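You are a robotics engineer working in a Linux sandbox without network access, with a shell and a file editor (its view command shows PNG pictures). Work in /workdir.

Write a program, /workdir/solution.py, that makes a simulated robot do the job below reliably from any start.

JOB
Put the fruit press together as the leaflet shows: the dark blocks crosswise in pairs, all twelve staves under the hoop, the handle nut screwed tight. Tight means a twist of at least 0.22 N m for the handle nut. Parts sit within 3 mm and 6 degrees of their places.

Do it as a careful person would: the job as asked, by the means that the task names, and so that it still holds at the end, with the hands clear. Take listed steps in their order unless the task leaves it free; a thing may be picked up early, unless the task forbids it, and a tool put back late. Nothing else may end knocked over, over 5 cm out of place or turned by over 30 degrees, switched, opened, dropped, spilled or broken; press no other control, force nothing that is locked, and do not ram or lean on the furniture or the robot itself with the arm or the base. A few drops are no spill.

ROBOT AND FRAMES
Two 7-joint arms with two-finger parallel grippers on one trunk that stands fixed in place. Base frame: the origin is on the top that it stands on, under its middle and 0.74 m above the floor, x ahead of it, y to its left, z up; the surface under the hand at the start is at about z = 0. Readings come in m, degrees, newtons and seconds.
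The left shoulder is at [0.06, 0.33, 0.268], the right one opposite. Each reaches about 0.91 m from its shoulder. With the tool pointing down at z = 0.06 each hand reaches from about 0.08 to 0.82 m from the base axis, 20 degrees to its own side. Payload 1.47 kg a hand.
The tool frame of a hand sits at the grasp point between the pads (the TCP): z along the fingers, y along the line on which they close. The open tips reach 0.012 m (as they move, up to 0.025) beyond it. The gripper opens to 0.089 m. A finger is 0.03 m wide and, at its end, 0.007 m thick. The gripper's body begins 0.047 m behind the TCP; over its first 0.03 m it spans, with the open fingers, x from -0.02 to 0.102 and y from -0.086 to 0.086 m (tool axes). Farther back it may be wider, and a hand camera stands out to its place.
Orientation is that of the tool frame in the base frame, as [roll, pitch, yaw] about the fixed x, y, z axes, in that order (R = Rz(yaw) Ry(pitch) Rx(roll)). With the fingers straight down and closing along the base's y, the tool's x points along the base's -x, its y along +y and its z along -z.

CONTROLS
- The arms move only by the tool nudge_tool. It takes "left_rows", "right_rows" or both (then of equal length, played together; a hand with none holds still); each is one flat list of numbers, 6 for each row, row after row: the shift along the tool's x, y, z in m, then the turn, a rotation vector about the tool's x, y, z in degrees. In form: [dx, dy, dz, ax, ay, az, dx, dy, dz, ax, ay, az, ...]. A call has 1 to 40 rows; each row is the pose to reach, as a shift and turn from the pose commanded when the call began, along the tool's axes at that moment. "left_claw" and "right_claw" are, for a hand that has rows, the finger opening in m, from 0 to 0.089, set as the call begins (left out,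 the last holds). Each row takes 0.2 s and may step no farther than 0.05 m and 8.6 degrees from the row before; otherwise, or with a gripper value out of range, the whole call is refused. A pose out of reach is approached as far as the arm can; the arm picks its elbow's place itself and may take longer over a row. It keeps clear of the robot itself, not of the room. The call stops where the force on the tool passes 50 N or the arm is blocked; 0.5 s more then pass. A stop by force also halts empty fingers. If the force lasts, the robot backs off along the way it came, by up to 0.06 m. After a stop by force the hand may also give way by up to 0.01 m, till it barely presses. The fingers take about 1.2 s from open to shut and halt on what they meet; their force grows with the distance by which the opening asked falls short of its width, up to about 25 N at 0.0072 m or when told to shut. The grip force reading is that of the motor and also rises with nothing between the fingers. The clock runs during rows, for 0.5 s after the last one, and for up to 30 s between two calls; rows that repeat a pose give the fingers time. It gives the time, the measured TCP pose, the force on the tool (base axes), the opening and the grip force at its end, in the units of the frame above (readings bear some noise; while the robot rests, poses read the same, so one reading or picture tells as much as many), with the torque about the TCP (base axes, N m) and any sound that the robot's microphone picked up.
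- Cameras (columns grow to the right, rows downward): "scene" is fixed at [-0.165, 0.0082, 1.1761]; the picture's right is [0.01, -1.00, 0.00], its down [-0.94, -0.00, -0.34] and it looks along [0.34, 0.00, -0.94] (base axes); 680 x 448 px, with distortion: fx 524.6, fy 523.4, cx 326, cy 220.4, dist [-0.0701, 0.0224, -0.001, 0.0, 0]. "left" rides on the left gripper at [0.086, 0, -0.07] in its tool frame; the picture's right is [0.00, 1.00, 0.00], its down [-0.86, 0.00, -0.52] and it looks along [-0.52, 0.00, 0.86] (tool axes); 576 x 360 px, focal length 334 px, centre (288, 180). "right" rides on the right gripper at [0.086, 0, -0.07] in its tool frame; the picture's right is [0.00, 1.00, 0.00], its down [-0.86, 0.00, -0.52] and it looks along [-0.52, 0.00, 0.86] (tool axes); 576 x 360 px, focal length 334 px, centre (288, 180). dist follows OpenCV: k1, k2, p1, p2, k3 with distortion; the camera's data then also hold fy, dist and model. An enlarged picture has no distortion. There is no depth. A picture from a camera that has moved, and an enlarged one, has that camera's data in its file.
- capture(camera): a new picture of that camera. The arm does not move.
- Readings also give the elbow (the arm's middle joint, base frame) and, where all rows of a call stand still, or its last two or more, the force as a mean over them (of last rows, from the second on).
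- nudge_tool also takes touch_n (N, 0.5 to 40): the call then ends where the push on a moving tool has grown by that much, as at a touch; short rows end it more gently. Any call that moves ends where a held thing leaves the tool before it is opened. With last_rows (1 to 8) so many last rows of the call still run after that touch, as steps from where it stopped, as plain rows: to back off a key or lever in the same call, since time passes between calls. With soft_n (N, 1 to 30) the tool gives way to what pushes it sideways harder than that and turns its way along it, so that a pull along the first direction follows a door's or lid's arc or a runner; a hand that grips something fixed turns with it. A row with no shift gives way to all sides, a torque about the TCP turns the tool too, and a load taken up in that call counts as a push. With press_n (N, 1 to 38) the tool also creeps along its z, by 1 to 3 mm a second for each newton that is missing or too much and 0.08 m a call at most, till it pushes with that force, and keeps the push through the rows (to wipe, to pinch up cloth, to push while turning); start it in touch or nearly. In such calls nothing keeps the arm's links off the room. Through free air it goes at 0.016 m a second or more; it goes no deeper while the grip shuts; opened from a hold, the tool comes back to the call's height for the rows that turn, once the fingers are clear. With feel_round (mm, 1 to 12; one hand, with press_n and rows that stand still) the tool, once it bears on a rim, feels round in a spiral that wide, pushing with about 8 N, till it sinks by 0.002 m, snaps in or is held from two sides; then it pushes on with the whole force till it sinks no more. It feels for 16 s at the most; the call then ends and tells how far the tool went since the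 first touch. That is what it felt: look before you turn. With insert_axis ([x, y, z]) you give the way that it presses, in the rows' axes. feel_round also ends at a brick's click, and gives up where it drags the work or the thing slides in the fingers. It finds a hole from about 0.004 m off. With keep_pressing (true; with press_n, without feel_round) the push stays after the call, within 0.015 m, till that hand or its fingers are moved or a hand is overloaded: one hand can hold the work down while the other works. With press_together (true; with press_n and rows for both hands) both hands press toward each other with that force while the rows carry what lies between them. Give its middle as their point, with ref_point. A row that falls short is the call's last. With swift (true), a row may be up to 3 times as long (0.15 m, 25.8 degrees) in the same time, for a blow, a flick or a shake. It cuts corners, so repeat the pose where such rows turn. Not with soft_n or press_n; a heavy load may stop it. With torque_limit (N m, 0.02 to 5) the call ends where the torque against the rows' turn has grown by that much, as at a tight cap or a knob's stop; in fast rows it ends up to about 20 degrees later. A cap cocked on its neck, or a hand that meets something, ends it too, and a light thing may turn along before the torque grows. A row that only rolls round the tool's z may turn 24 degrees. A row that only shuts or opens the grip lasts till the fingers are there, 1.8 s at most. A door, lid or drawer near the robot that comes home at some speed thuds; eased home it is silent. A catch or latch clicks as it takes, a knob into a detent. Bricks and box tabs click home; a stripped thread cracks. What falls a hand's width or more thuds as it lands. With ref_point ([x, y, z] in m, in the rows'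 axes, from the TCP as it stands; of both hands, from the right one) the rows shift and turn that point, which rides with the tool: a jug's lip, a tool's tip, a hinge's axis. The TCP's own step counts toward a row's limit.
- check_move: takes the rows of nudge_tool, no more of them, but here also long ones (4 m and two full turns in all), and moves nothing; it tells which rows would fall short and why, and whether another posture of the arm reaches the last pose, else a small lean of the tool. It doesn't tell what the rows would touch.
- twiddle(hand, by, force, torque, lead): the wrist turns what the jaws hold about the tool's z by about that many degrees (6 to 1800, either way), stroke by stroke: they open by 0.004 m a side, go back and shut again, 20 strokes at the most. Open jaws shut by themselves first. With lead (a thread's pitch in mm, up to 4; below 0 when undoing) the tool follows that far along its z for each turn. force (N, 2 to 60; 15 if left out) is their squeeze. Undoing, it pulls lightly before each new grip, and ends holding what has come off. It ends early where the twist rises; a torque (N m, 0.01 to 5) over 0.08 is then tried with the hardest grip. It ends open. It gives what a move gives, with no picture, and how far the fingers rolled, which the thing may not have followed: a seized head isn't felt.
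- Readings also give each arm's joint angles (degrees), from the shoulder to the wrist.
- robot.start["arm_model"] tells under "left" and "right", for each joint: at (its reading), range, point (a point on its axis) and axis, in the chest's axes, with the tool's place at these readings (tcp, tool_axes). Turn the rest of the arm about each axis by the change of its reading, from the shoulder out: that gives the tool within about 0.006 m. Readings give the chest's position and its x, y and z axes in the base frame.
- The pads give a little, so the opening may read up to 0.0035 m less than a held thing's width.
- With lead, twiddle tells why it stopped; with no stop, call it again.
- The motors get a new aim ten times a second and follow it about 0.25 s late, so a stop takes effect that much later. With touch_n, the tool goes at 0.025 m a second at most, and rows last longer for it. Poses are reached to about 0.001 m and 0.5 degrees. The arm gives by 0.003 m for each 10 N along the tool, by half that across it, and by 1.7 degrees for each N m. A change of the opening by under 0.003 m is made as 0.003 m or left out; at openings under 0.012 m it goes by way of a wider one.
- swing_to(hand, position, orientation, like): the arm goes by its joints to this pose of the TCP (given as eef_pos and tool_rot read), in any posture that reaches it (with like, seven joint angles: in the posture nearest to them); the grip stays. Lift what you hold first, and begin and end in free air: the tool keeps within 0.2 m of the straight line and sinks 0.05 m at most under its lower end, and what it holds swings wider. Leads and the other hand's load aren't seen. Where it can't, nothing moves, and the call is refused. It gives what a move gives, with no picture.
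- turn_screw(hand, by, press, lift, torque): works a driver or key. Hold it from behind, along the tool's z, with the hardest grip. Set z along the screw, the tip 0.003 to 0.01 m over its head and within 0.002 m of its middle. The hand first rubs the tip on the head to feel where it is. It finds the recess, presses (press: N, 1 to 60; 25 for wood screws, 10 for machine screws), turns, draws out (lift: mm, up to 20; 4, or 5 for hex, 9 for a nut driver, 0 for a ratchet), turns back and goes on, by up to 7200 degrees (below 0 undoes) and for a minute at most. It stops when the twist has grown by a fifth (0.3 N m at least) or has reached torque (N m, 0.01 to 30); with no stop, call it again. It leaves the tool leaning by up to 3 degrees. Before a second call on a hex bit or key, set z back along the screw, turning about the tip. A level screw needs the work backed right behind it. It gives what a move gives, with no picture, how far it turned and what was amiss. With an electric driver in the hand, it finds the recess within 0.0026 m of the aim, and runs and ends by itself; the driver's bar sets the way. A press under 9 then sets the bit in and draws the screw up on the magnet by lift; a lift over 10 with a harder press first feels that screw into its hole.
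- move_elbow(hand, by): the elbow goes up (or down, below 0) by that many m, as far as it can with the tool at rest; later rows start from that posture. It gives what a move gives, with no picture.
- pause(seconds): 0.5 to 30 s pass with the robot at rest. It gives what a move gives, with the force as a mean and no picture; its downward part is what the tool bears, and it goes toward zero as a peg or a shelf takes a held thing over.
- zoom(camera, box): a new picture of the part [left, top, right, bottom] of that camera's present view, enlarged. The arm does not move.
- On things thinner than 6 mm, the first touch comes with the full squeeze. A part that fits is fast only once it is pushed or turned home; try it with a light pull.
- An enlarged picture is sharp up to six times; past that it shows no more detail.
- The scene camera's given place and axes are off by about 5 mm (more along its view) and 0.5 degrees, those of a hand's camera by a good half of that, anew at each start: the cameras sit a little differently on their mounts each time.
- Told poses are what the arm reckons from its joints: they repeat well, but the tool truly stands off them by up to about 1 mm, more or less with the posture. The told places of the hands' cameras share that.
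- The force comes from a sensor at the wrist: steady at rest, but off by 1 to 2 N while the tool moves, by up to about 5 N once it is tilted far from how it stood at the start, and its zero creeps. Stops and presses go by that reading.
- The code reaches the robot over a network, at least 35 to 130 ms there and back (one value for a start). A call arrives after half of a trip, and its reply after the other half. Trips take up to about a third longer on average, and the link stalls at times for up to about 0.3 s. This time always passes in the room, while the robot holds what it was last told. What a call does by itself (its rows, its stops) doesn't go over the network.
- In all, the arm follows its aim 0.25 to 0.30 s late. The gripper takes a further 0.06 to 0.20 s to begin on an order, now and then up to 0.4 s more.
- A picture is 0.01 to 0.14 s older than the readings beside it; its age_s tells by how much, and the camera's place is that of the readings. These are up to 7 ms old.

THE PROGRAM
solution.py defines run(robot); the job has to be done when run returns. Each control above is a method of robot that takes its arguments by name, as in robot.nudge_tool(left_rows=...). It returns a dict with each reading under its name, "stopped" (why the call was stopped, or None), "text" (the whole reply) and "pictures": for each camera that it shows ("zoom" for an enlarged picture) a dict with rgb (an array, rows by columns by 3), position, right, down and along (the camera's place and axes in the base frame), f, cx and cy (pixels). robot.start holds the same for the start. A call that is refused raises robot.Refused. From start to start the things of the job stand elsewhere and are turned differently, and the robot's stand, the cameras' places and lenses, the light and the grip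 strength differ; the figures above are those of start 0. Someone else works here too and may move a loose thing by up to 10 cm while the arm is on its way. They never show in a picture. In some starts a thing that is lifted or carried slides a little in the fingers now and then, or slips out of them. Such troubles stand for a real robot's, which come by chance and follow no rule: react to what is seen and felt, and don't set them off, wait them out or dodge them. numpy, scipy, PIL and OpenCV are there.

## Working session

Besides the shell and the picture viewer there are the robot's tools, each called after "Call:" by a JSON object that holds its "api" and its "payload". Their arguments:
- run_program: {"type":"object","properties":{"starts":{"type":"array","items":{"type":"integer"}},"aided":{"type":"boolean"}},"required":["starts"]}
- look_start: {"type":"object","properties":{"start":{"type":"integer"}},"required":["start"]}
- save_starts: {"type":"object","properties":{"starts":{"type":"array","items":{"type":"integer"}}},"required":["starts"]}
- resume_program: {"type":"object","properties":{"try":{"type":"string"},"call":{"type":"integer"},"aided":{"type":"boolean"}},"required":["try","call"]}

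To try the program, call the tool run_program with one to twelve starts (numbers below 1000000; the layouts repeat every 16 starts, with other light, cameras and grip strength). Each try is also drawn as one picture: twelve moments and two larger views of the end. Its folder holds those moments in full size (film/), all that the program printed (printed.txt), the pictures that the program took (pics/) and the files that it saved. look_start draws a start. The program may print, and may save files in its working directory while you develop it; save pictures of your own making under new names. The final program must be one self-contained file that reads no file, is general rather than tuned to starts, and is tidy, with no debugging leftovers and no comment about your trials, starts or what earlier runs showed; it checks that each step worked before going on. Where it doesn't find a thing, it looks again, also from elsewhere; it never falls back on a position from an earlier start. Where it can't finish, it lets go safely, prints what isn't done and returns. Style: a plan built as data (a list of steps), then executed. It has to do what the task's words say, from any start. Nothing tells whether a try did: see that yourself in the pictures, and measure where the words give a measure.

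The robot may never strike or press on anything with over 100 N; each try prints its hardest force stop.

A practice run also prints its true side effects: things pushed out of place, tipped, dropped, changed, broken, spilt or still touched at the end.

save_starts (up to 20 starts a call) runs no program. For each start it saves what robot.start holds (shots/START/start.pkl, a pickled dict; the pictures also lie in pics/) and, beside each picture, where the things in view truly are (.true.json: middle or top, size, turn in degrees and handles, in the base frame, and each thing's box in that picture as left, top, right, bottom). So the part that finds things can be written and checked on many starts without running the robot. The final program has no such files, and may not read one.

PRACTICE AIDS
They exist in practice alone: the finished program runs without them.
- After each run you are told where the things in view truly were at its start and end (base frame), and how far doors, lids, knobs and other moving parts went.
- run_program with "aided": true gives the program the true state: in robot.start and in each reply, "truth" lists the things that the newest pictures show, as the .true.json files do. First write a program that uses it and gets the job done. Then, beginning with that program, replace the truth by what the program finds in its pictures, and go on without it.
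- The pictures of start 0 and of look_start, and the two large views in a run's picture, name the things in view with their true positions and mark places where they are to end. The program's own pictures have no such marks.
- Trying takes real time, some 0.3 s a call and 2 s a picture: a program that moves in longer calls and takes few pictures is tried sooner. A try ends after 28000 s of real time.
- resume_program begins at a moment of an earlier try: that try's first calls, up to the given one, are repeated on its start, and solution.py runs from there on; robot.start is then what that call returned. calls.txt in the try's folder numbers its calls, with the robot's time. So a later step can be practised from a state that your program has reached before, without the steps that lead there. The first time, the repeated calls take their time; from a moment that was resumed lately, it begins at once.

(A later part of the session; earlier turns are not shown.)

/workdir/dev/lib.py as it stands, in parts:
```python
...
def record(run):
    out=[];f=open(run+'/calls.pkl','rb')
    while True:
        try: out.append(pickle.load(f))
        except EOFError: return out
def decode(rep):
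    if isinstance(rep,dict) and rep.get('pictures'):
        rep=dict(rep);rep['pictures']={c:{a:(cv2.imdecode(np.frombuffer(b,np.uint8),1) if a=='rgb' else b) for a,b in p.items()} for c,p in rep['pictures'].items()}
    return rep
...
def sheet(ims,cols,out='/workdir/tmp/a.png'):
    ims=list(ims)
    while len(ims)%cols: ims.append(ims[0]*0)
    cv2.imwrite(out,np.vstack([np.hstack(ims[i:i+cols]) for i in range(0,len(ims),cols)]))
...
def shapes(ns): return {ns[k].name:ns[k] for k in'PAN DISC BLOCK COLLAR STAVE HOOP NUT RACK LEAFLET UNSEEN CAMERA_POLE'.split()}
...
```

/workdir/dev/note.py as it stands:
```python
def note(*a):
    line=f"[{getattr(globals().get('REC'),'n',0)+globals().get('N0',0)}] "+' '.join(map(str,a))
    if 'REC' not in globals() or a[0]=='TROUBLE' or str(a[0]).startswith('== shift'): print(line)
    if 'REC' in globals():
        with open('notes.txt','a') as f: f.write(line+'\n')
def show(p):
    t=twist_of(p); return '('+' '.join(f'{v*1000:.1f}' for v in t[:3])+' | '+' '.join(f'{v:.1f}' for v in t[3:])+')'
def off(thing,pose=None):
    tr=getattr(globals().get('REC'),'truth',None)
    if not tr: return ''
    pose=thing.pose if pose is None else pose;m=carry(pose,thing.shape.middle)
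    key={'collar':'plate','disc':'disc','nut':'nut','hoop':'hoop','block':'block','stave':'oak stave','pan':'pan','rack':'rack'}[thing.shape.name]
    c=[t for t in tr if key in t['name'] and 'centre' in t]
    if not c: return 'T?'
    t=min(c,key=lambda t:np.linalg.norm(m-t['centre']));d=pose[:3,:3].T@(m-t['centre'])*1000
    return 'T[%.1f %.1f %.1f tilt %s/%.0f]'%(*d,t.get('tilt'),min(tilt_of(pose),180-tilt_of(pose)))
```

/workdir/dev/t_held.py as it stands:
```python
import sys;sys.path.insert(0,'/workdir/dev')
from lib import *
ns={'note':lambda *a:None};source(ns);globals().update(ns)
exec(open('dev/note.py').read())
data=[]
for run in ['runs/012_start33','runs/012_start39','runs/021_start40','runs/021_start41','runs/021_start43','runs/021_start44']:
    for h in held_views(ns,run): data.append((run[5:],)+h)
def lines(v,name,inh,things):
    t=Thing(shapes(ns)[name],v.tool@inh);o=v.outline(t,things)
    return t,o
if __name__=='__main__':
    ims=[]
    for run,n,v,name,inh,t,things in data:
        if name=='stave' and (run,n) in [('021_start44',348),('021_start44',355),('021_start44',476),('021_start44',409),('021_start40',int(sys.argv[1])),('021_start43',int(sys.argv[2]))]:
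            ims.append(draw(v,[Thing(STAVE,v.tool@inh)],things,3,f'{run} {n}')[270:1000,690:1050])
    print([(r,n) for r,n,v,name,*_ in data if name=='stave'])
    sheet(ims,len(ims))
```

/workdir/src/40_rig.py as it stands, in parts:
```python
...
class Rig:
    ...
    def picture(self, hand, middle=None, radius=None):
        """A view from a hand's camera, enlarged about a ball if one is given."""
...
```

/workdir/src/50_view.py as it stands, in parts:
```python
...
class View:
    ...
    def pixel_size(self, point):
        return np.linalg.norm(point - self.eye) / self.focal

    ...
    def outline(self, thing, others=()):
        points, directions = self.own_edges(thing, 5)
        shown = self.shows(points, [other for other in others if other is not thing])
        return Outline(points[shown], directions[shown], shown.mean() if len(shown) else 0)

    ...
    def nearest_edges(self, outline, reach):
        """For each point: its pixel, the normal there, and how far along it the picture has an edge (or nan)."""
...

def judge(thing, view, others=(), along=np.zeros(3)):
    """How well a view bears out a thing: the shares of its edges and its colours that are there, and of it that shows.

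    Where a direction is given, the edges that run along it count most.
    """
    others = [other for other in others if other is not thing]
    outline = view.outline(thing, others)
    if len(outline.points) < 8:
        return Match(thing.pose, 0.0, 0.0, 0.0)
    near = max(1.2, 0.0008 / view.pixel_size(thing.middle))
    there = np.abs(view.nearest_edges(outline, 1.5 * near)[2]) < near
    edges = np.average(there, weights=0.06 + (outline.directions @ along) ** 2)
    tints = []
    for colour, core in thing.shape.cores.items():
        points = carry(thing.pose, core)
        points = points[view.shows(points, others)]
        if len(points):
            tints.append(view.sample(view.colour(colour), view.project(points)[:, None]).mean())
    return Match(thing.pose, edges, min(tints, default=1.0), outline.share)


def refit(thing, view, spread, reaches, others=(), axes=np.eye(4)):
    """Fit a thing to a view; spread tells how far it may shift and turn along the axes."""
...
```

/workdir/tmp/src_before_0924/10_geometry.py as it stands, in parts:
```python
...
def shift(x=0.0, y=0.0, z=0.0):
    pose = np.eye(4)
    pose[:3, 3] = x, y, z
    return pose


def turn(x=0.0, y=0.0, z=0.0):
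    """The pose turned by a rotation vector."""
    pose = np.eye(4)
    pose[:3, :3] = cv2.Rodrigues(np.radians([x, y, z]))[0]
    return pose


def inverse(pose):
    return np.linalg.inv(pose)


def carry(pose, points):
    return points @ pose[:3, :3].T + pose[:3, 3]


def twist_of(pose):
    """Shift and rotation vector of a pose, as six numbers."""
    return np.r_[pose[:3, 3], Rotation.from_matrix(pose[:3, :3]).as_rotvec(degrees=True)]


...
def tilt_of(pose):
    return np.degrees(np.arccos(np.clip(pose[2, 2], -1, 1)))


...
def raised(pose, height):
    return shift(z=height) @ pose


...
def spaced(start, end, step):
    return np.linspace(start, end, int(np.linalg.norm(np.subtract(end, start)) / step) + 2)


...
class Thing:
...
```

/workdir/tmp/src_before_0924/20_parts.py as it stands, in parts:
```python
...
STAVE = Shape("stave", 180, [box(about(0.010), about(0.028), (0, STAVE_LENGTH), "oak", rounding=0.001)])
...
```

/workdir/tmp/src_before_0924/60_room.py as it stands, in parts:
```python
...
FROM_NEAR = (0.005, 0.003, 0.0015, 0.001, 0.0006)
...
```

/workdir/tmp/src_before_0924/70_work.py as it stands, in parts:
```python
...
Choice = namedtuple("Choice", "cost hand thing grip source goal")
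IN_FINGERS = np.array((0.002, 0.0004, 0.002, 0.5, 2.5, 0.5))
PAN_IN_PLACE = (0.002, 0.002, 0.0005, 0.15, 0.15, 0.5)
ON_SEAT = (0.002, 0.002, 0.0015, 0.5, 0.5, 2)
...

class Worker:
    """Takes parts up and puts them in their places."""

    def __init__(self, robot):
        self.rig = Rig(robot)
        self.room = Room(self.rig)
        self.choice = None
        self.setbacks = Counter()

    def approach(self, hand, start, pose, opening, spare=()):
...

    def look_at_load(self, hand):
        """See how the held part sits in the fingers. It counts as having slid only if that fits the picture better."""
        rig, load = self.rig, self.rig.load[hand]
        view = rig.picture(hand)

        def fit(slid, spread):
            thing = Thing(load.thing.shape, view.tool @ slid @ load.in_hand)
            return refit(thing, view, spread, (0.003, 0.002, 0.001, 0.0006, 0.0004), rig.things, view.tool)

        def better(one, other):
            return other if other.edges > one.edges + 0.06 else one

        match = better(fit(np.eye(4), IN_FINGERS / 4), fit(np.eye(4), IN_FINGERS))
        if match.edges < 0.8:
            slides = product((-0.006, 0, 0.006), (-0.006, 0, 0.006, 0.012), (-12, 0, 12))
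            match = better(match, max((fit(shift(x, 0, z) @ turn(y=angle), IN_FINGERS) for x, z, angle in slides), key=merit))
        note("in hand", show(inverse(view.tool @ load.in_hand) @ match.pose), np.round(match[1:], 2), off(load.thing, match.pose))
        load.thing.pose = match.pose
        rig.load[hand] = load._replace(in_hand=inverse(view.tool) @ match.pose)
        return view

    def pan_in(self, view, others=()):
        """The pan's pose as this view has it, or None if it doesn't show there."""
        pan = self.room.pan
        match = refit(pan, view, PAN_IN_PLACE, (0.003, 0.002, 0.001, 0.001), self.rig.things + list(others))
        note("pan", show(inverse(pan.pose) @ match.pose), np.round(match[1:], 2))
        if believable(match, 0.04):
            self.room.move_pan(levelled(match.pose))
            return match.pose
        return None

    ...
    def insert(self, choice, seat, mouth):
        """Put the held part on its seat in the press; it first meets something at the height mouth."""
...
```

View /workdir/tmp/a.png

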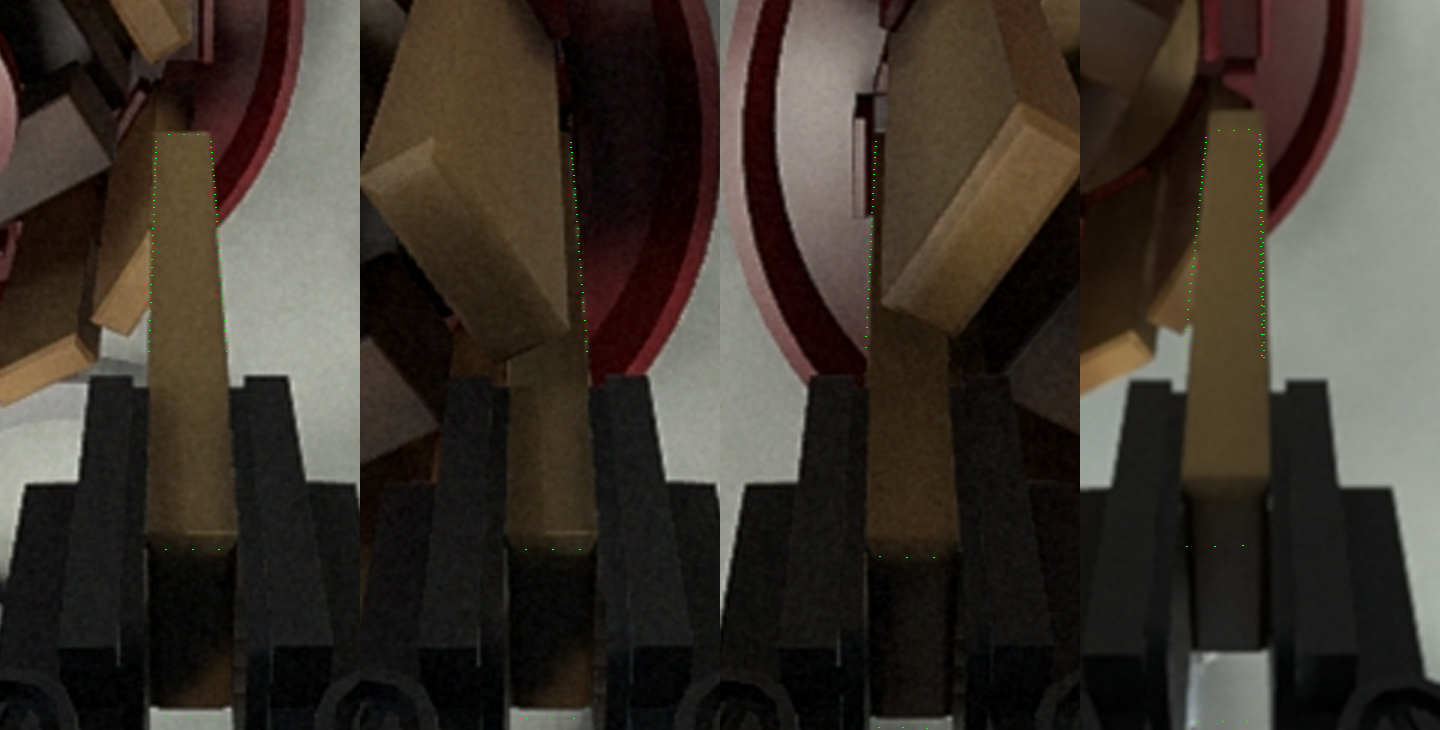

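```bash
cd /workdir; python3 - <<'E'
import sys;sys.path.insert(0,'/workdir/dev')
from lib import *
ims=[];n=0
for name,k,rep in record('runs/021_start43')[1:]:
    if not isinstance(rep,dict): continue
    n+=1
    if n in (640,637,613,610,636,639,612,609,635,638) and name in('zoom','capture'):
        im=decode(rep)['pictures']['zoom' if name=='zoom' else k['camera']]['rgb'][:,:,::-1].copy();im=cv2.resize(im,(864,540));cv2.putText(im,f'{n} {name}',(4,16),0,.55,(0,255,255),1);ims.append(im)
sheet(ims[:4],2)
E
grep -n "examine stave" runs/021_start43/printed.txt | tail -4
```

```text
245:[612] examine stave (-0.2 1.1 -0.1 | -0.1 -0.0 -0.0) [0.95 0.97 0.77]
246:[615] examine stave (-0.2 0.1 0.0 | 0.0 -0.1 -0.0) [0.84 0.99 0.96]
255:[636] examine stave (0.5 1.6 -0.0 | -0.2 -0.2 0.2) [0.83 0.92 0.96]
256:[639] examine stave (-0.3 -0.2 0.2 | 0.1 -0.0 -0.1) [0.77 0.96 0.94]
```

View /workdir/tmp/a.png

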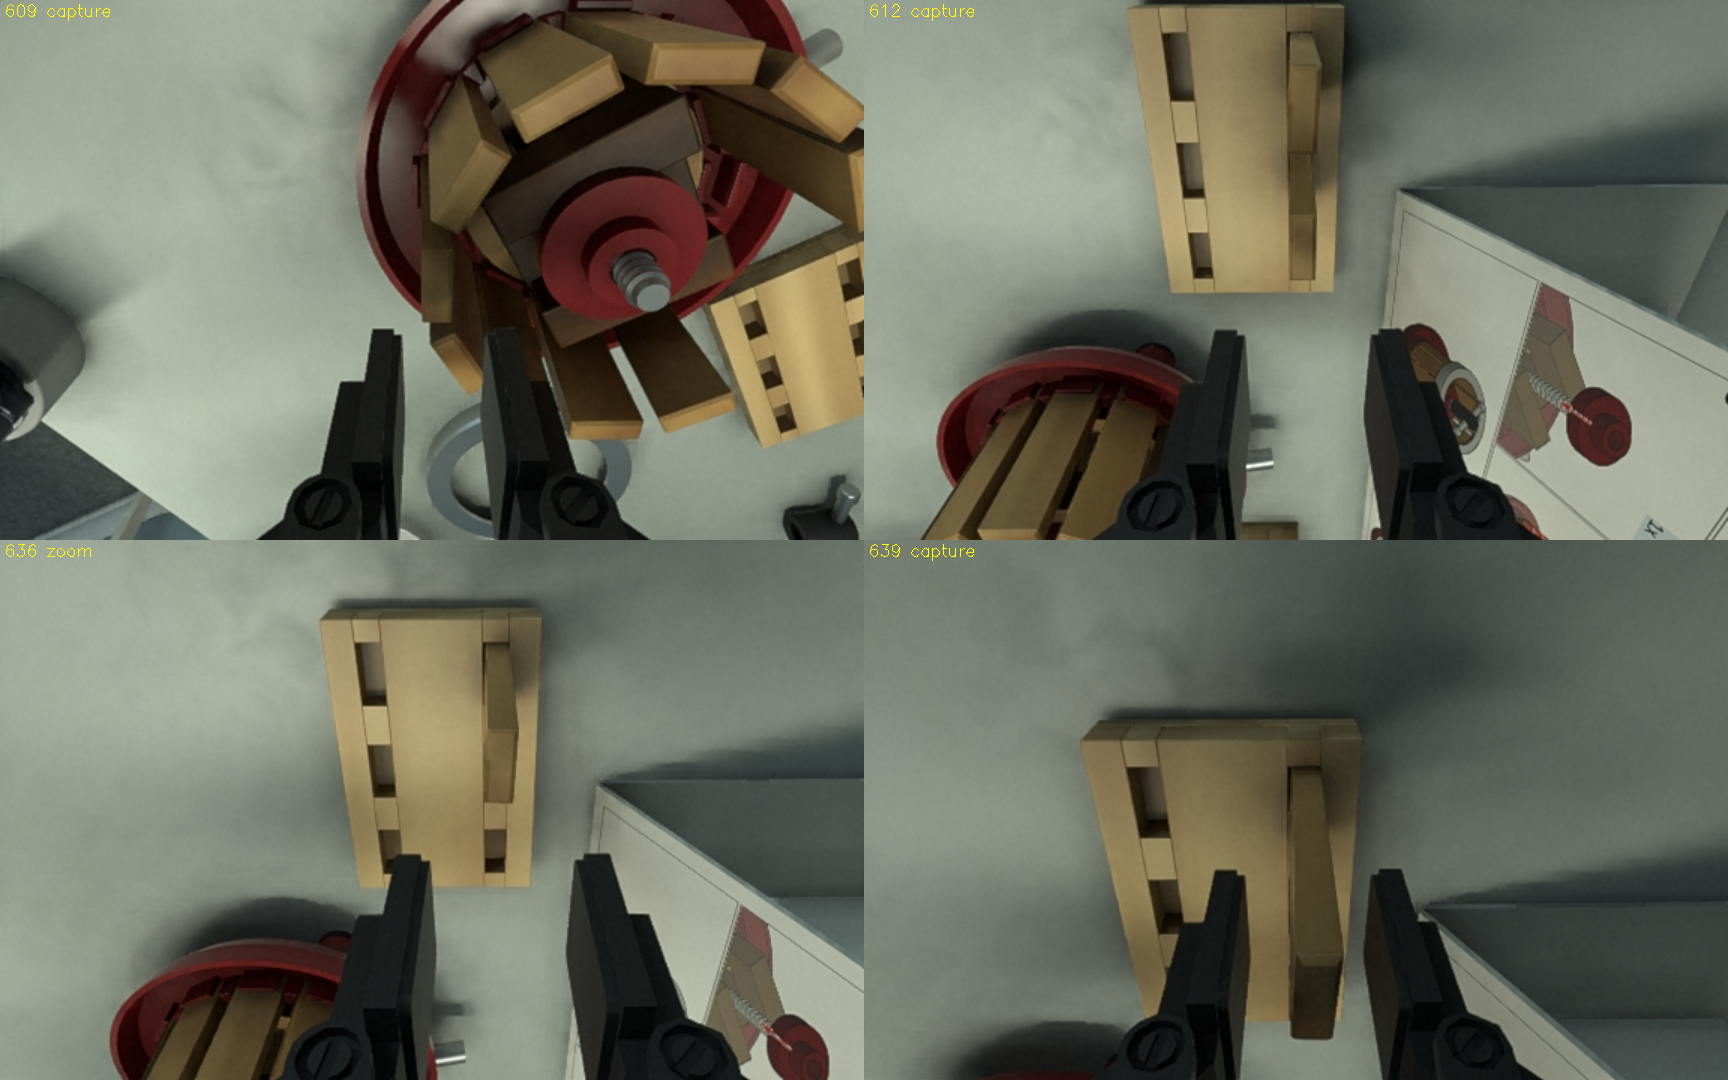

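```bash
cd /workdir; cat > dev/t_held2.py <<'E'
exec(open('/workdir/dev/t_held.py').read().split("if __name__")[0])
from collections import defaultdict
acc=defaultdict(list)
for run,n,v,name,inh,t,things in data:
    sh=shapes(ns)[name];c=carry(inverse(v.tool),np.array(t['centre']));d=(c-carry(inh,sh.middle))*1000
    if np.linalg.norm(d[[0,2]])>1.2 or (run=='021_start44' and n>470): print(run,n,name,d.round(1),t.get('tilt'),t['yaw'],'tool tilt %.1f'%(180-tilt_of(v.tool)),t['size'])
    elif name=='stave':
        th=Thing(STAVE,v.tool@shift(*d/1000)@inh);o=v.outline(th,things);px,nr,off_=v.nearest_edges(o,5)
        al=np.abs(o.directions@v.tool[:3,1])>.9
        for k,(a,b) in enumerate(((0,180),(240,290),(300,360))):
            m=al&(px[:,1]>a)&(px[:,1]<b)
            if m.any(): acc[run,k].append(np.nanmedian((off_*nr[:,1])[m]))
for k in sorted(acc): print(k,np.round(acc[k],1))
E
python3 dev/t_held2.py 2>/dev/null
```

```text
012_start33 123 block [-0.3 -0.5  1.7] 0 0.0 tool tilt 11.9 [0.074, 0.022, 0.026]
012_start33 129 block [-0.9 -0.9  1.2] 3 0.0 tool tilt 8.6 [0.074, 0.022, 0.026]
012_start39 350 stave [ 1.2 -0.  -0.2] 1 60.0 tool tilt 0.9 [0.01, 0.028, 0.1]
012_start39 436 stave [ 1.3 -2.3  0.3] 1 179.0 tool tilt 0.1 [0.01, 0.028, 0.1]
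012_start39 441 stave [ 1.8 -2.1  0.7] 1 180.0 tool tilt 0.8 [0.01, 0.028, 0.1]
012_start39 459 stave [-1.5  1.1  0.3] 1 -31.0 tool tilt 0.2 [0.01, 0.028, 0.1]
021_start40 301 block [-1.2  0.3 -0.2] 0 90.0 tool tilt 12.4 [0.074, 0.022, 0.026]
021_start44 224 stave [-0.3  0.2  1.2] 1 91.0 tool tilt 0.4 [0.01, 0.028, 0.1]
021_start44 476 stave [-0.  -0.4  7.8] 1 -150.0 tool tilt 0.1 [0.01, 0.028, 0.1]
021_start44 483 stave [ 0.4  0.4 10.3] 2 -150.0 tool tilt 2.8 [0.01, 0.028, 0.1]
021_start44 492 stave [-2.7  0.2  9.4] 5 -150.0 tool tilt 0.1 [0.01, 0.028, 0.1]
021_start44 499 stave [-21.7  -0.2  -6.2] 50 -150.0 tool tilt 2.8 [0.01, 0.028, 0.1]
('012_start33', 0) [ nan -0.9 -2.   nan -2.4 -2.8  2.7  0.3  0.5 -0.9 -1.2  0.1  0. ]
('012_start33', 1) [ 0.3  1.6  0.2  0.2 -1.7 -1.7  0.2  0.9  2.2 -0.8 -0.3 -0.8 -1.5]
('012_start33', 2) [-5.4 -4.2  nan  nan  nan  nan  nan  0.2 -3.2  nan -5.1 -5.   nan]
('012_start39', 0) [ nan -2.5 -1.2  nan -1.  -0.1  2.7 -1.7 -1.3  1.7 -1.7  2.  -0.9 -1.4  2.5 -1.2  0.2  nan -1.   nan -1.8  nan -0.3  1.2 -2.6  4.4  0.8]
('012_start39', 1) [-0.5 -0.8  0.6 -0.   1.2  1.6  1.3  0.2 -0.6 -0.5  1.7  0.   1.8 -0.2 -1.3  0.7 -0.3  2.7 -2.2  1.  -0.2 -0.3  1.1 -0.2  0.4  2.8 -1.1 -2.2 -0.  -0.6 -2.4  3. ]
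('012_start39', 2) [-4.3  nan -4.2 -4.6 -3.9 -2.7 -2.6 -4.1 -5.  -5.  -3.1 -1.3 -2.5 -3.9 -4.9 -3.5 -3.6 -1.2  nan -3.2 -4.5  nan -3.8 -4.6 -3.8 -2.1 -4.  -0.4 -4.3  nan -1.4 -3. ]
('021_start40', 0) [-0.  -0.7 -0.5 -0.1  1.  -0.  -1.  -1.  -0.2  0.2  0.9 -0.1  0.3  0.5 -0.4 -1.3  0.3 -0.5 -0.3]
('021_start40', 1) [ 3.   2.9  3.   4.  -1.9  3.7  0.5  1.   1.6  2.4 -1.7  1.   3.  -1.7 -2.6  3.   2.   2.   0.7 -1.4 -3.  -2.9  2.6  2.2]
('021_start40', 2) [-1.6 -2.1 -2.3 -1.8  0.1 -0.8 -3.8 -3.6 -0.7 -1.1 -0.2 -3.8 -1.4 -0.8 -0.4 -1.3 -2.1 -2.3 -2.9 -3.3 -1.6 -1.5 -2.2 -1.9]
('021_start43', 0) [ 0.9 -0.3  0.  -0.1 -2.4 -0.8  0.3 -1.  -2.9 -1.1 -1.4 -1.5 -1.  -0.2  0.5 -0.4  1.1 -0.8  0.5 -1.2]
('021_start43', 1) [-1.5  3.6  3.2  3.4  1.1  2.2  3.2  1.7 -2.6  1.7  0.1  0.2 -2.   0.7  1.9 -0.9  0.9 -1.1 -0.8  1.7 -2.3  2.  -1.1 -3.3]
('021_start43', 2) [-1.  -2.2 -2.9 -1.7 -3.7 -3.   0.5 -3.2  nan -3.2 -3.9 -3.9 -3.5 -3.6 -1.2 -5.1 -1.9 -3.8 -0.9 -3.6 -1.5 -3.2 -3.7 -2. ]
('021_start44', 0) [-1.6 -0.3 -0.2  0.2 -0.1 -1.3 -1.2 -1.7  0.3  0.  -0.9  0.9  0.1 -1.3 -0.9]
('021_start44', 1) [ 1.5  3.2  3.3  3.2  1.7 -0.4  0.8 -1.   3.   1.7  3.   1.  -1.7  2.3  2.1 -0.9 -0.8 -0.5  0.2]
('021_start44', 2) [-0.1 -2.8 -2.8 -2.8 -4.1  3.5 -4.2  nan -2.2 -3.1 -1.8 -3.9 -0.7 -2.  -2.5 -4.7 -4.2 -4.1 -4.3]
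```

```bash
cd /workdir; python3 - <<'E'
def sub(f,a,b,n=1):
    s=open(f).read();assert s.count(a)>=1,(f,a);assert n!=1 or s.count(a)==1,(f,a,s.count(a));open(f,'w').write(s.replace(a,b))
f='src/50_view.py'
sub(f,'''def judge(thing, view, others=(), along=np.zeros(3)):
''','''def judge(thing, view, others=(), within=0.0008, along=np.zeros(3)):
''')
sub(f,'''    near = max(1.2, 0.0008 / view.pixel_size(thing.middle))
''','''    near = max(1.2, within / view.pixel_size(thing.middle))
''')
f='src/70_work.py'
s=open(f).read()
a=s.index('    def look_at_load');b=s.index('    def pan_in')
s=s[:a]+'''    def look_at_load(self, hand):
        """See how the held part sits in the fingers."""
        rig, load = self.rig, self.rig.load[hand]
        view = rig.picture(hand)
        match = find_in_fingers(Thing(load.thing.shape, view.tool @ load.in_hand), view, rig.things)
        note("in hand", show(inverse(view.tool @ load.in_hand) @ match.pose), np.round(match[1:], 2), off(load.thing, match.pose))
        load.thing.pose = match.pose
        rig.load[hand] = load._replace(in_hand=inverse(view.tool) @ match.pose)
        return view

'''+s[b:]
s=s.replace('''IN_FINGERS = np.array((0.002, 0.0004, 0.002, 0.5, 2.5, 0.5))
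''','''IN_FINGERS = np.array((0.0004, 0.0002, 0.0006, 0.15, 0.7, 0.15))
''')
s=s.replace('''class Worker:
''','''def find_in_fingers(thing, view, others):
    """Fit a held part to a view. It counts as having sunk or pivoted only where its edges across the fingers show that."""
    def fit(sunk, angle, freedom):
        start = raised(view.tool @ turn(y=angle) @ inverse(view.tool) @ thing.pose, -sunk)
        pose = refit(Thing(thing.shape, start), view, freedom * IN_FINGERS, FROM_NEAR[1:], others, view.tool).pose
        return judge(Thing(thing.shape, pose), view, others, 0.0013, view.tool[:3, 1])

    def worth(match):
        x, _, z, _, angle, _ = twist_of(inverse(view.tool) @ match.pose @ inverse(thing.pose) @ view.tool)
        return match.edges * min(1, 0.2 + match.colour) - 0.06 * np.sqrt(abs(angle) / 2) - 0.06 * np.sqrt(np.hypot(x, z) / 0.004)

    match = fit(0, 0, 1)
    if match.edges > 0.85:
        return match
    return max([match] + [fit(sunk, angle, 2) for sunk in spaced(-0.009, 0.018, 0.0035)
                          for angle in (-15, -10, -6, -3, 0, 3, 6, 10, 15)], key=worth)


class Worker:
''')
open(f,'w').write(s)
E
cat > dev/t_held3.py <<'E'
exec(open('/workdir/dev/t_held.py').read().split("if __name__")[0])
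rng=np.random.default_rng(0);part=int(sys.argv[1]);res={};t0=time.time()
for i,(run,n,v,name,inh,t,things) in enumerate(data):
    if i%2!=part or run<'021' and (name=='stave' and i%6>1): continue
    sh=shapes(ns)[name];c=carry(inverse(v.tool),np.array(t['centre']));d=(c-carry(inh,sh.middle))
    real=run=='021_start44' and n>470
    true=inh if real else shift(*d)@inh
    low=bool(name=='stave' and v.tool[2,3]<.2)
    for kind,(s,a) in {'none':(0,0),'sink':(rng.uniform(.002,.012),0),'pivot':(rng.uniform(0,.004),rng.choice([-1,1])*rng.uniform(2,9))}.items():
        if real and kind!='none': continue
        belief=v.tool@turn(y=-a)@inverse(v.tool)@raised(v.tool@(inh if kind=='none' else true),s)
        m=find_in_fingers(Thing(sh,belief),v,things)
        e=twist_of(inverse(v.tool)@m.pose@inverse(true));foot=(inverse(v.tool)@m.pose-true)[:3,3]*1000
        res.setdefault((name,low,kind),[]).append((foot[0],foot[2],e[4]))
        if real or (abs(foot[0])>2.5 or abs(foot[2])>2.5 or abs(e[4])>3) and not(low and kind=='pivot'): print(run,n,name,'low'*low,kind,round(s*1000,1),round(a,1),'foot',foot.round(1),'ang %.1f'%e[4],np.round(m[1:],2))
for k in sorted(res): r=np.array(res[k]);print(k,len(r),'mean',r.mean(0).round(1),'sd',r.std(0).round(1))
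print(time.time()-t0)
E
export OMP_NUM_THREADS=1 OPENBLAS_NUM_THREADS=1; (python3 dev/t_held3.py 0 > tmp/o0 2>&1 & python3 dev/t_held3.py 1 > tmp/o1 2>&1; wait); cat tmp/o0 tmp/o1
```

```text
012_start33 212 stave low none 0 0 foot [6.8 0.2 4.4] ang 4.3 [0.9  0.95 0.63]
012_start33 212 stave low sink 5.0 0 foot [8.8 0.1 1.3] ang 5.4 [0.9  0.89 0.57]
012_start33 250 stave low none 0 0 foot [-0.8 -1.   3.8] ang -0.1 [1.   0.96 0.61]
012_start33 250 stave low sink 3.2 0 foot [-0.8 -1.1  3.2] ang -0.3 [1.   0.96 0.67]
012_start39 96 block  none 0 0 foot [ 2.  -0.2  0.6] ang 3.7 [0.83 0.86 0.75]
012_start39 96 block  pivot 2.6 4.7 foot [ 1.7 -0.1  0.8] ang 3.6 [0.82 0.82 0.66]
012_start39 280 stave low sink 4.3 0 foot [-0.1  0.1 -4.5] ang 0.2 [0.99 0.76 0.28]
012_start39 328 stave low sink 10.3 0 foot [ -0.5   0.2 -10.3] ang -0.1 [1.   0.83 0.24]
012_start39 373 stave low sink 2.6 0 foot [ 0.2  0.2 -2.7] ang 0.1 [0.87 0.73 0.28]
012_start39 465 stave low sink 6.0 0 foot [-4.8  0.7  1.6] ang -2.6 [0.93 0.81 0.32]
021_start40 380 block  pivot 3.7 -8.7 foot [ 3.2  0.3 -0.3] ang 11.9 [0.97 1.   0.93]
021_start40 563 stave low sink 11.7 0 foot [ 8.6  0.8 -0.2] ang 4.9 [0.99 0.75 0.3 ]
021_start40 588 stave low sink 11.6 0 foot [  8.3  -0.  -17.7] ang 5.6 [1.   0.82 0.74]
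021_start40 637 stave low sink 10.0 0 foot [ -4.5   0.8 -12.3] ang -2.7 [1.   0.88 0.48]
021_start41 107 block  sink 2.7 0 foot [ 1.1 -0.1 -2.5] ang 1.1 [0.88 0.82 0.6 ]
021_start41 107 block  pivot 1.4 -8.8 foot [ 2.6 -0.3 -1.9] ang 4.5 [0.98 0.88 0.6 ]
021_start43 299 block  pivot 2.2 -7.7 foot [1.4 0.1 1.5] ang 7.2 [1.   1.   0.94]
021_start43 553 stave low sink 10.6 0 foot [ -0.4   0.2 -16.1] ang -0.1 [0.98 0.79 0.06]
021_start43 602 stave low sink 5.1 0 foot [5.7 0.1 0.4] ang 3.5 [0.99 0.79 0.32]
021_start43 627 stave low sink 10.8 0 foot [-3.3  0.7  1.3] ang -1.9 [1.   0.79 0.21]
021_start44 301 stave low none 0 0 foot [-4.1  0.1  2.1] ang -2.3 [1.   0.94 0.59]
021_start44 328 stave low sink 5.2 0 foot [ 8.9  0.2 -0.9] ang 4.8 [0.99 0.9  0.82]
021_start44 409 stave low none 0 0 foot [4.3 0.  0.9] ang 3.2 [0.96 0.81 0.3 ]
021_start44 431 stave low none 0 0 foot [ 4.9 -0.8  0.9] ang 2.9 [0.81 0.79 0.34]
021_start44 483 stave low none 0 0 foot [ 0.8  1.1 10.9] ang -0.2 [1.   0.88 0.68]
021_start44 499 stave low none 0 0 foot [ 0.5  0.5 -5.8] ang 1.1 [0.89 0.63 0.49]
('block', False, 'none') 21 mean [0.5 0.3 0.2] sd [0.6 0.6 1. ]
('block', False, 'pivot') 21 mean [1.  0.  1.1] sd [0.9 0.9 3.4]
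('block', False, 'sink') 21 mean [ 0.7 -0.  -0.1] sd [0.4 0.7 0.7]
('stave', True, 'none') 44 mean [ 0.2  0.9 -0.1] sd [1.6 2.  1.1]
('stave', True, 'pivot') 42 mean [2.8 0.1 1.6] sd [6.2 2.2 3.6]
('stave', True, 'sink') 42 mean [ 0.4 -0.6  0.1] sd [3.  4.6 1.9]
320.1923327445984
012_start33 117 block  pivot 3.7 -6.2 foot [ 1.2 -0.2  0.8] ang 3.0 [1.   1.   0.95]
012_start33 129 block  sink 9.3 0 foot [-0.3 -0.   2.9] ang 0.7 [0.96 0.94 0.77]
012_start33 218 stave  none 0 0 foot [-0.  -0.1  3.3] ang 0.1 [0.99 0.92 0.58]
012_start33 218 stave  sink 9.3 0 foot [-0.2 -0.2  4.2] ang 0.4 [1.   0.91 0.59]
012_start33 218 stave  pivot 0.7 -5.8 foot [-0.1 -0.2  3.3] ang 0.0 [0.99 0.91 0.58]
012_start33 257 stave low none 0 0 foot [-0.5 -1.2  3.2] ang 0.0 [1.   0.95 0.65]
012_start39 131 block  pivot 4.0 8.9 foot [-3.8  0.8  4.6] ang -8.5 [0.85 0.6  0.93]
012_start39 199 stave low none 0 0 foot [11.6  0.6  4.1] ang 7.0 [0.81 0.93 0.61]
012_start39 199 stave low sink 5.1 0 foot [17.4 -0.4  2.3] ang 10.8 [0.86 0.94 0.61]
012_start39 244 stave low sink 5.6 0 foot [  0.8   0.2 -10.9] ang 0.6 [0.99 0.84 0.46]
012_start39 292 stave low sink 7.9 0 foot [  1.4   0.5 -13. ] ang 1.0 [1.   0.85 0.44]
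012_start39 340 stave low sink 4.3 0 foot [ 25.6  -0.4 -15.3] ang 15.4 [0.87 0.8  0.65]
012_start39 385 stave low none 0 0 foot [18.6  1.  -2.8] ang 10.8 [0.82 0.85 0.78]
012_start39 385 stave low sink 10.3 0 foot [ 23.6   1.1 -14.7] ang 15.2 [0.87 0.77 0.6 ]
021_start40 320 block  pivot 0.8 -2.6 foot [1.2 0.1 0.3] ang 3.2 [1.   1.   0.91]
021_start40 373 block  pivot 1.2 3.4 foot [-1.1  0.1  1.4] ang -3.0 [0.89 1.   0.94]
021_start40 454 stave  pivot 3.7 -8.7 foot [13.7  0.7 -2. ] ang 8.1 [0.97 0.89 0.59]
021_start40 479 stave  sink 7.0 0 foot [ 3.5  0.7 -9.1] ang 1.6 [1.   0.89 0.53]
021_start40 479 stave  pivot 1.7 -6.3 foot [10.   0.4  2.2] ang 6.0 [0.98 0.94 0.61]
021_start40 506 stave  sink 12.0 0 foot [ 4.1  1.  -7.5] ang 2.5 [1.   0.86 0.5 ]
021_start40 506 stave  pivot 3.8 -7.3 foot [16.3  0.6 -5.2] ang 10.3 [0.96 0.88 0.58]
021_start40 531 stave  pivot 2.1 -7.5 foot [ 5.7  0.2 -0.4] ang 3.1 [0.99 0.98 0.79]
021_start40 606 stave  pivot 0.1 -8.9 foot [10.2  0.7  0.9] ang 6.5 [0.97 0.91 0.78]
021_start40 630 stave  none 0 0 foot [ 4.3  1.1 -1.2] ang 2.0 [0.98 1.   0.57]
021_start40 630 stave  sink 11.6 0 foot [  8.7   0.9 -17.4] ang 5.5 [0.99 0.93 0.46]
021_start40 630 stave  pivot 0.6 8.8 foot [ 9.3  0.9 -0.8] ang 5.1 [0.98 0.95 0.59]
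021_start40 655 stave  pivot 3.3 -3.6 foot [5.7 0.8 0.8] ang 3.6 [0.97 0.87 0.78]
021_start40 679 stave  pivot 3.7 -3.9 foot [ 9.9  1.  -0.7] ang 6.2 [0.98 0.83 0.75]
021_start40 702 stave  pivot 1.8 -2.3 foot [ 3.3  0.3 -0.5] ang 1.9 [0.99 0.93 0.79]
021_start41 100 block  pivot 0.1 -5.6 foot [ 2.2 -0.1  0.1] ang 4.8 [1.   0.98 0.88]
021_start43 367 stave  sink 10.9 0 foot [ 0.6  0.2 -2.5] ang -0.0 [1.   0.9  0.56]
021_start43 367 stave  pivot 0.9 -4.0 foot [ 7.  -0.  -0.8] ang 4.2 [0.97 0.9  0.58]
021_start43 395 stave  none 0 0 foot [ 8.1 -0.4  0.2] ang 5.1 [1.   0.87 0.61]
021_start43 395 stave  pivot 2.2 -7.7 foot [16.3 -0.  -2.5] ang 10.0 [0.98 0.83 0.7 ]
021_start43 420 stave  sink 7.6 0 foot [-2.4  0.3  2.9] ang -0.9 [1.   0.99 0.59]
021_start43 420 stave  pivot 1.2 -7.7 foot [13.1  0.  -1.7] ang 7.7 [0.89 0.94 0.73]
021_start43 447 stave  pivot 3.8 -4.6 foot [3.4 0.6 0.8] ang 2.7 [0.99 0.93 0.59]
021_start43 472 stave  none 0 0 foot [9.3 0.7 0.7] ang 4.7 [0.99 0.93 0.67]
021_start43 472 stave  sink 7.5 0 foot [ 6.   0.7 -8.9] ang 3.7 [0.99 0.88 0.49]
021_start43 472 stave  pivot 2.4 -3.0 foot [5.4 0.8 2. ] ang 3.4 [0.99 0.93 0.59]
021_start43 499 stave  none 0 0 foot [9.2 0.4 0.5] ang 5.1 [0.98 0.88 0.66]
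021_start43 499 stave  pivot 3.6 2.3 foot [12.9  0.5  0.1] ang 8.0 [0.99 0.83 0.65]
021_start43 644 stave  pivot 1.1 8.0 foot [11.7 -0.6 -0.6] ang 7.1 [0.95 0.95 0.55]
021_start44 165 block  pivot 2.7 8.5 foot [-1.2  0.   2.2] ang -3.0 [1. 1. 1.]
021_start44 219 stave  sink 9.5 0 foot [  8.4  -1.  -15.4] ang 5.7 [0.99 0.89 0.67]
021_start44 219 stave  pivot 3.4 3.7 foot [ 4.1 -1.1  1.2] ang 3.0 [0.98 0.97 0.79]
021_start44 294 stave  sink 7.8 0 foot [ 4.3  0.1 -2.9] ang 2.9 [1.   0.91 0.56]
021_start44 294 stave  pivot 0.8 5.7 foot [6.1 0.  0.6] ang 3.4 [0.98 0.89 0.65]
021_start44 321 stave  pivot 3.9 6.0 foot [-0.2  0.2  3. ] ang -0.2 [0.99 0.95 0.62]
021_start44 402 stave  pivot 2.3 8.7 foot [ 8.4  0.2 -1.2] ang 4.3 [0.96 0.92 0.72]
021_start44 449 stave  pivot 1.6 7.1 foot [-0.8  0.8  3. ] ang -0.1 [1.   0.93 0.56]
021_start44 476 stave  none 0 0 foot [-0.1  0.9  9.8] ang 0.1 [0.99 0.89 0.62]
021_start44 492 stave  none 0 0 foot [-0.3  1.1 10.8] ang 0.0 [0.97 0.93 0.63]
('block', False, 'none') 19 mean [0.6 0.5 0.4] sd [0.6 0.6 0.9]
('block', False, 'pivot') 19 mean [ 0.3  0.8 -0.5] sd [1.3 1.2 2.9]
('block', False, 'sink') 19 mean [0.8 0.3 0.2] sd [0.6 0.9 0.7]
('stave', False, 'none') 37 mean [0.8 1.  0.3] sd [2.5 2.4 1.5]
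('stave', False, 'pivot') 35 mean [4.8 0.3 2.9] sd [5.5 1.7 3.4]
('stave', False, 'sink') 35 mean [ 0.9 -1.1  0.5] sd [2.5 4.8 1.6]
('stave', True, 'none') 7 mean [4.4 1.2 2.7] sd [7.  2.1 4. ]
('stave', True, 'pivot') 7 mean [-2.2 -1.7 -1.5] sd [17.5  6.7 10.7]
('stave', True, 'sink') 7 mean [ 9.9 -6.8  6.2] sd [10.9  7.9  6.7]
260.0207357406616
```

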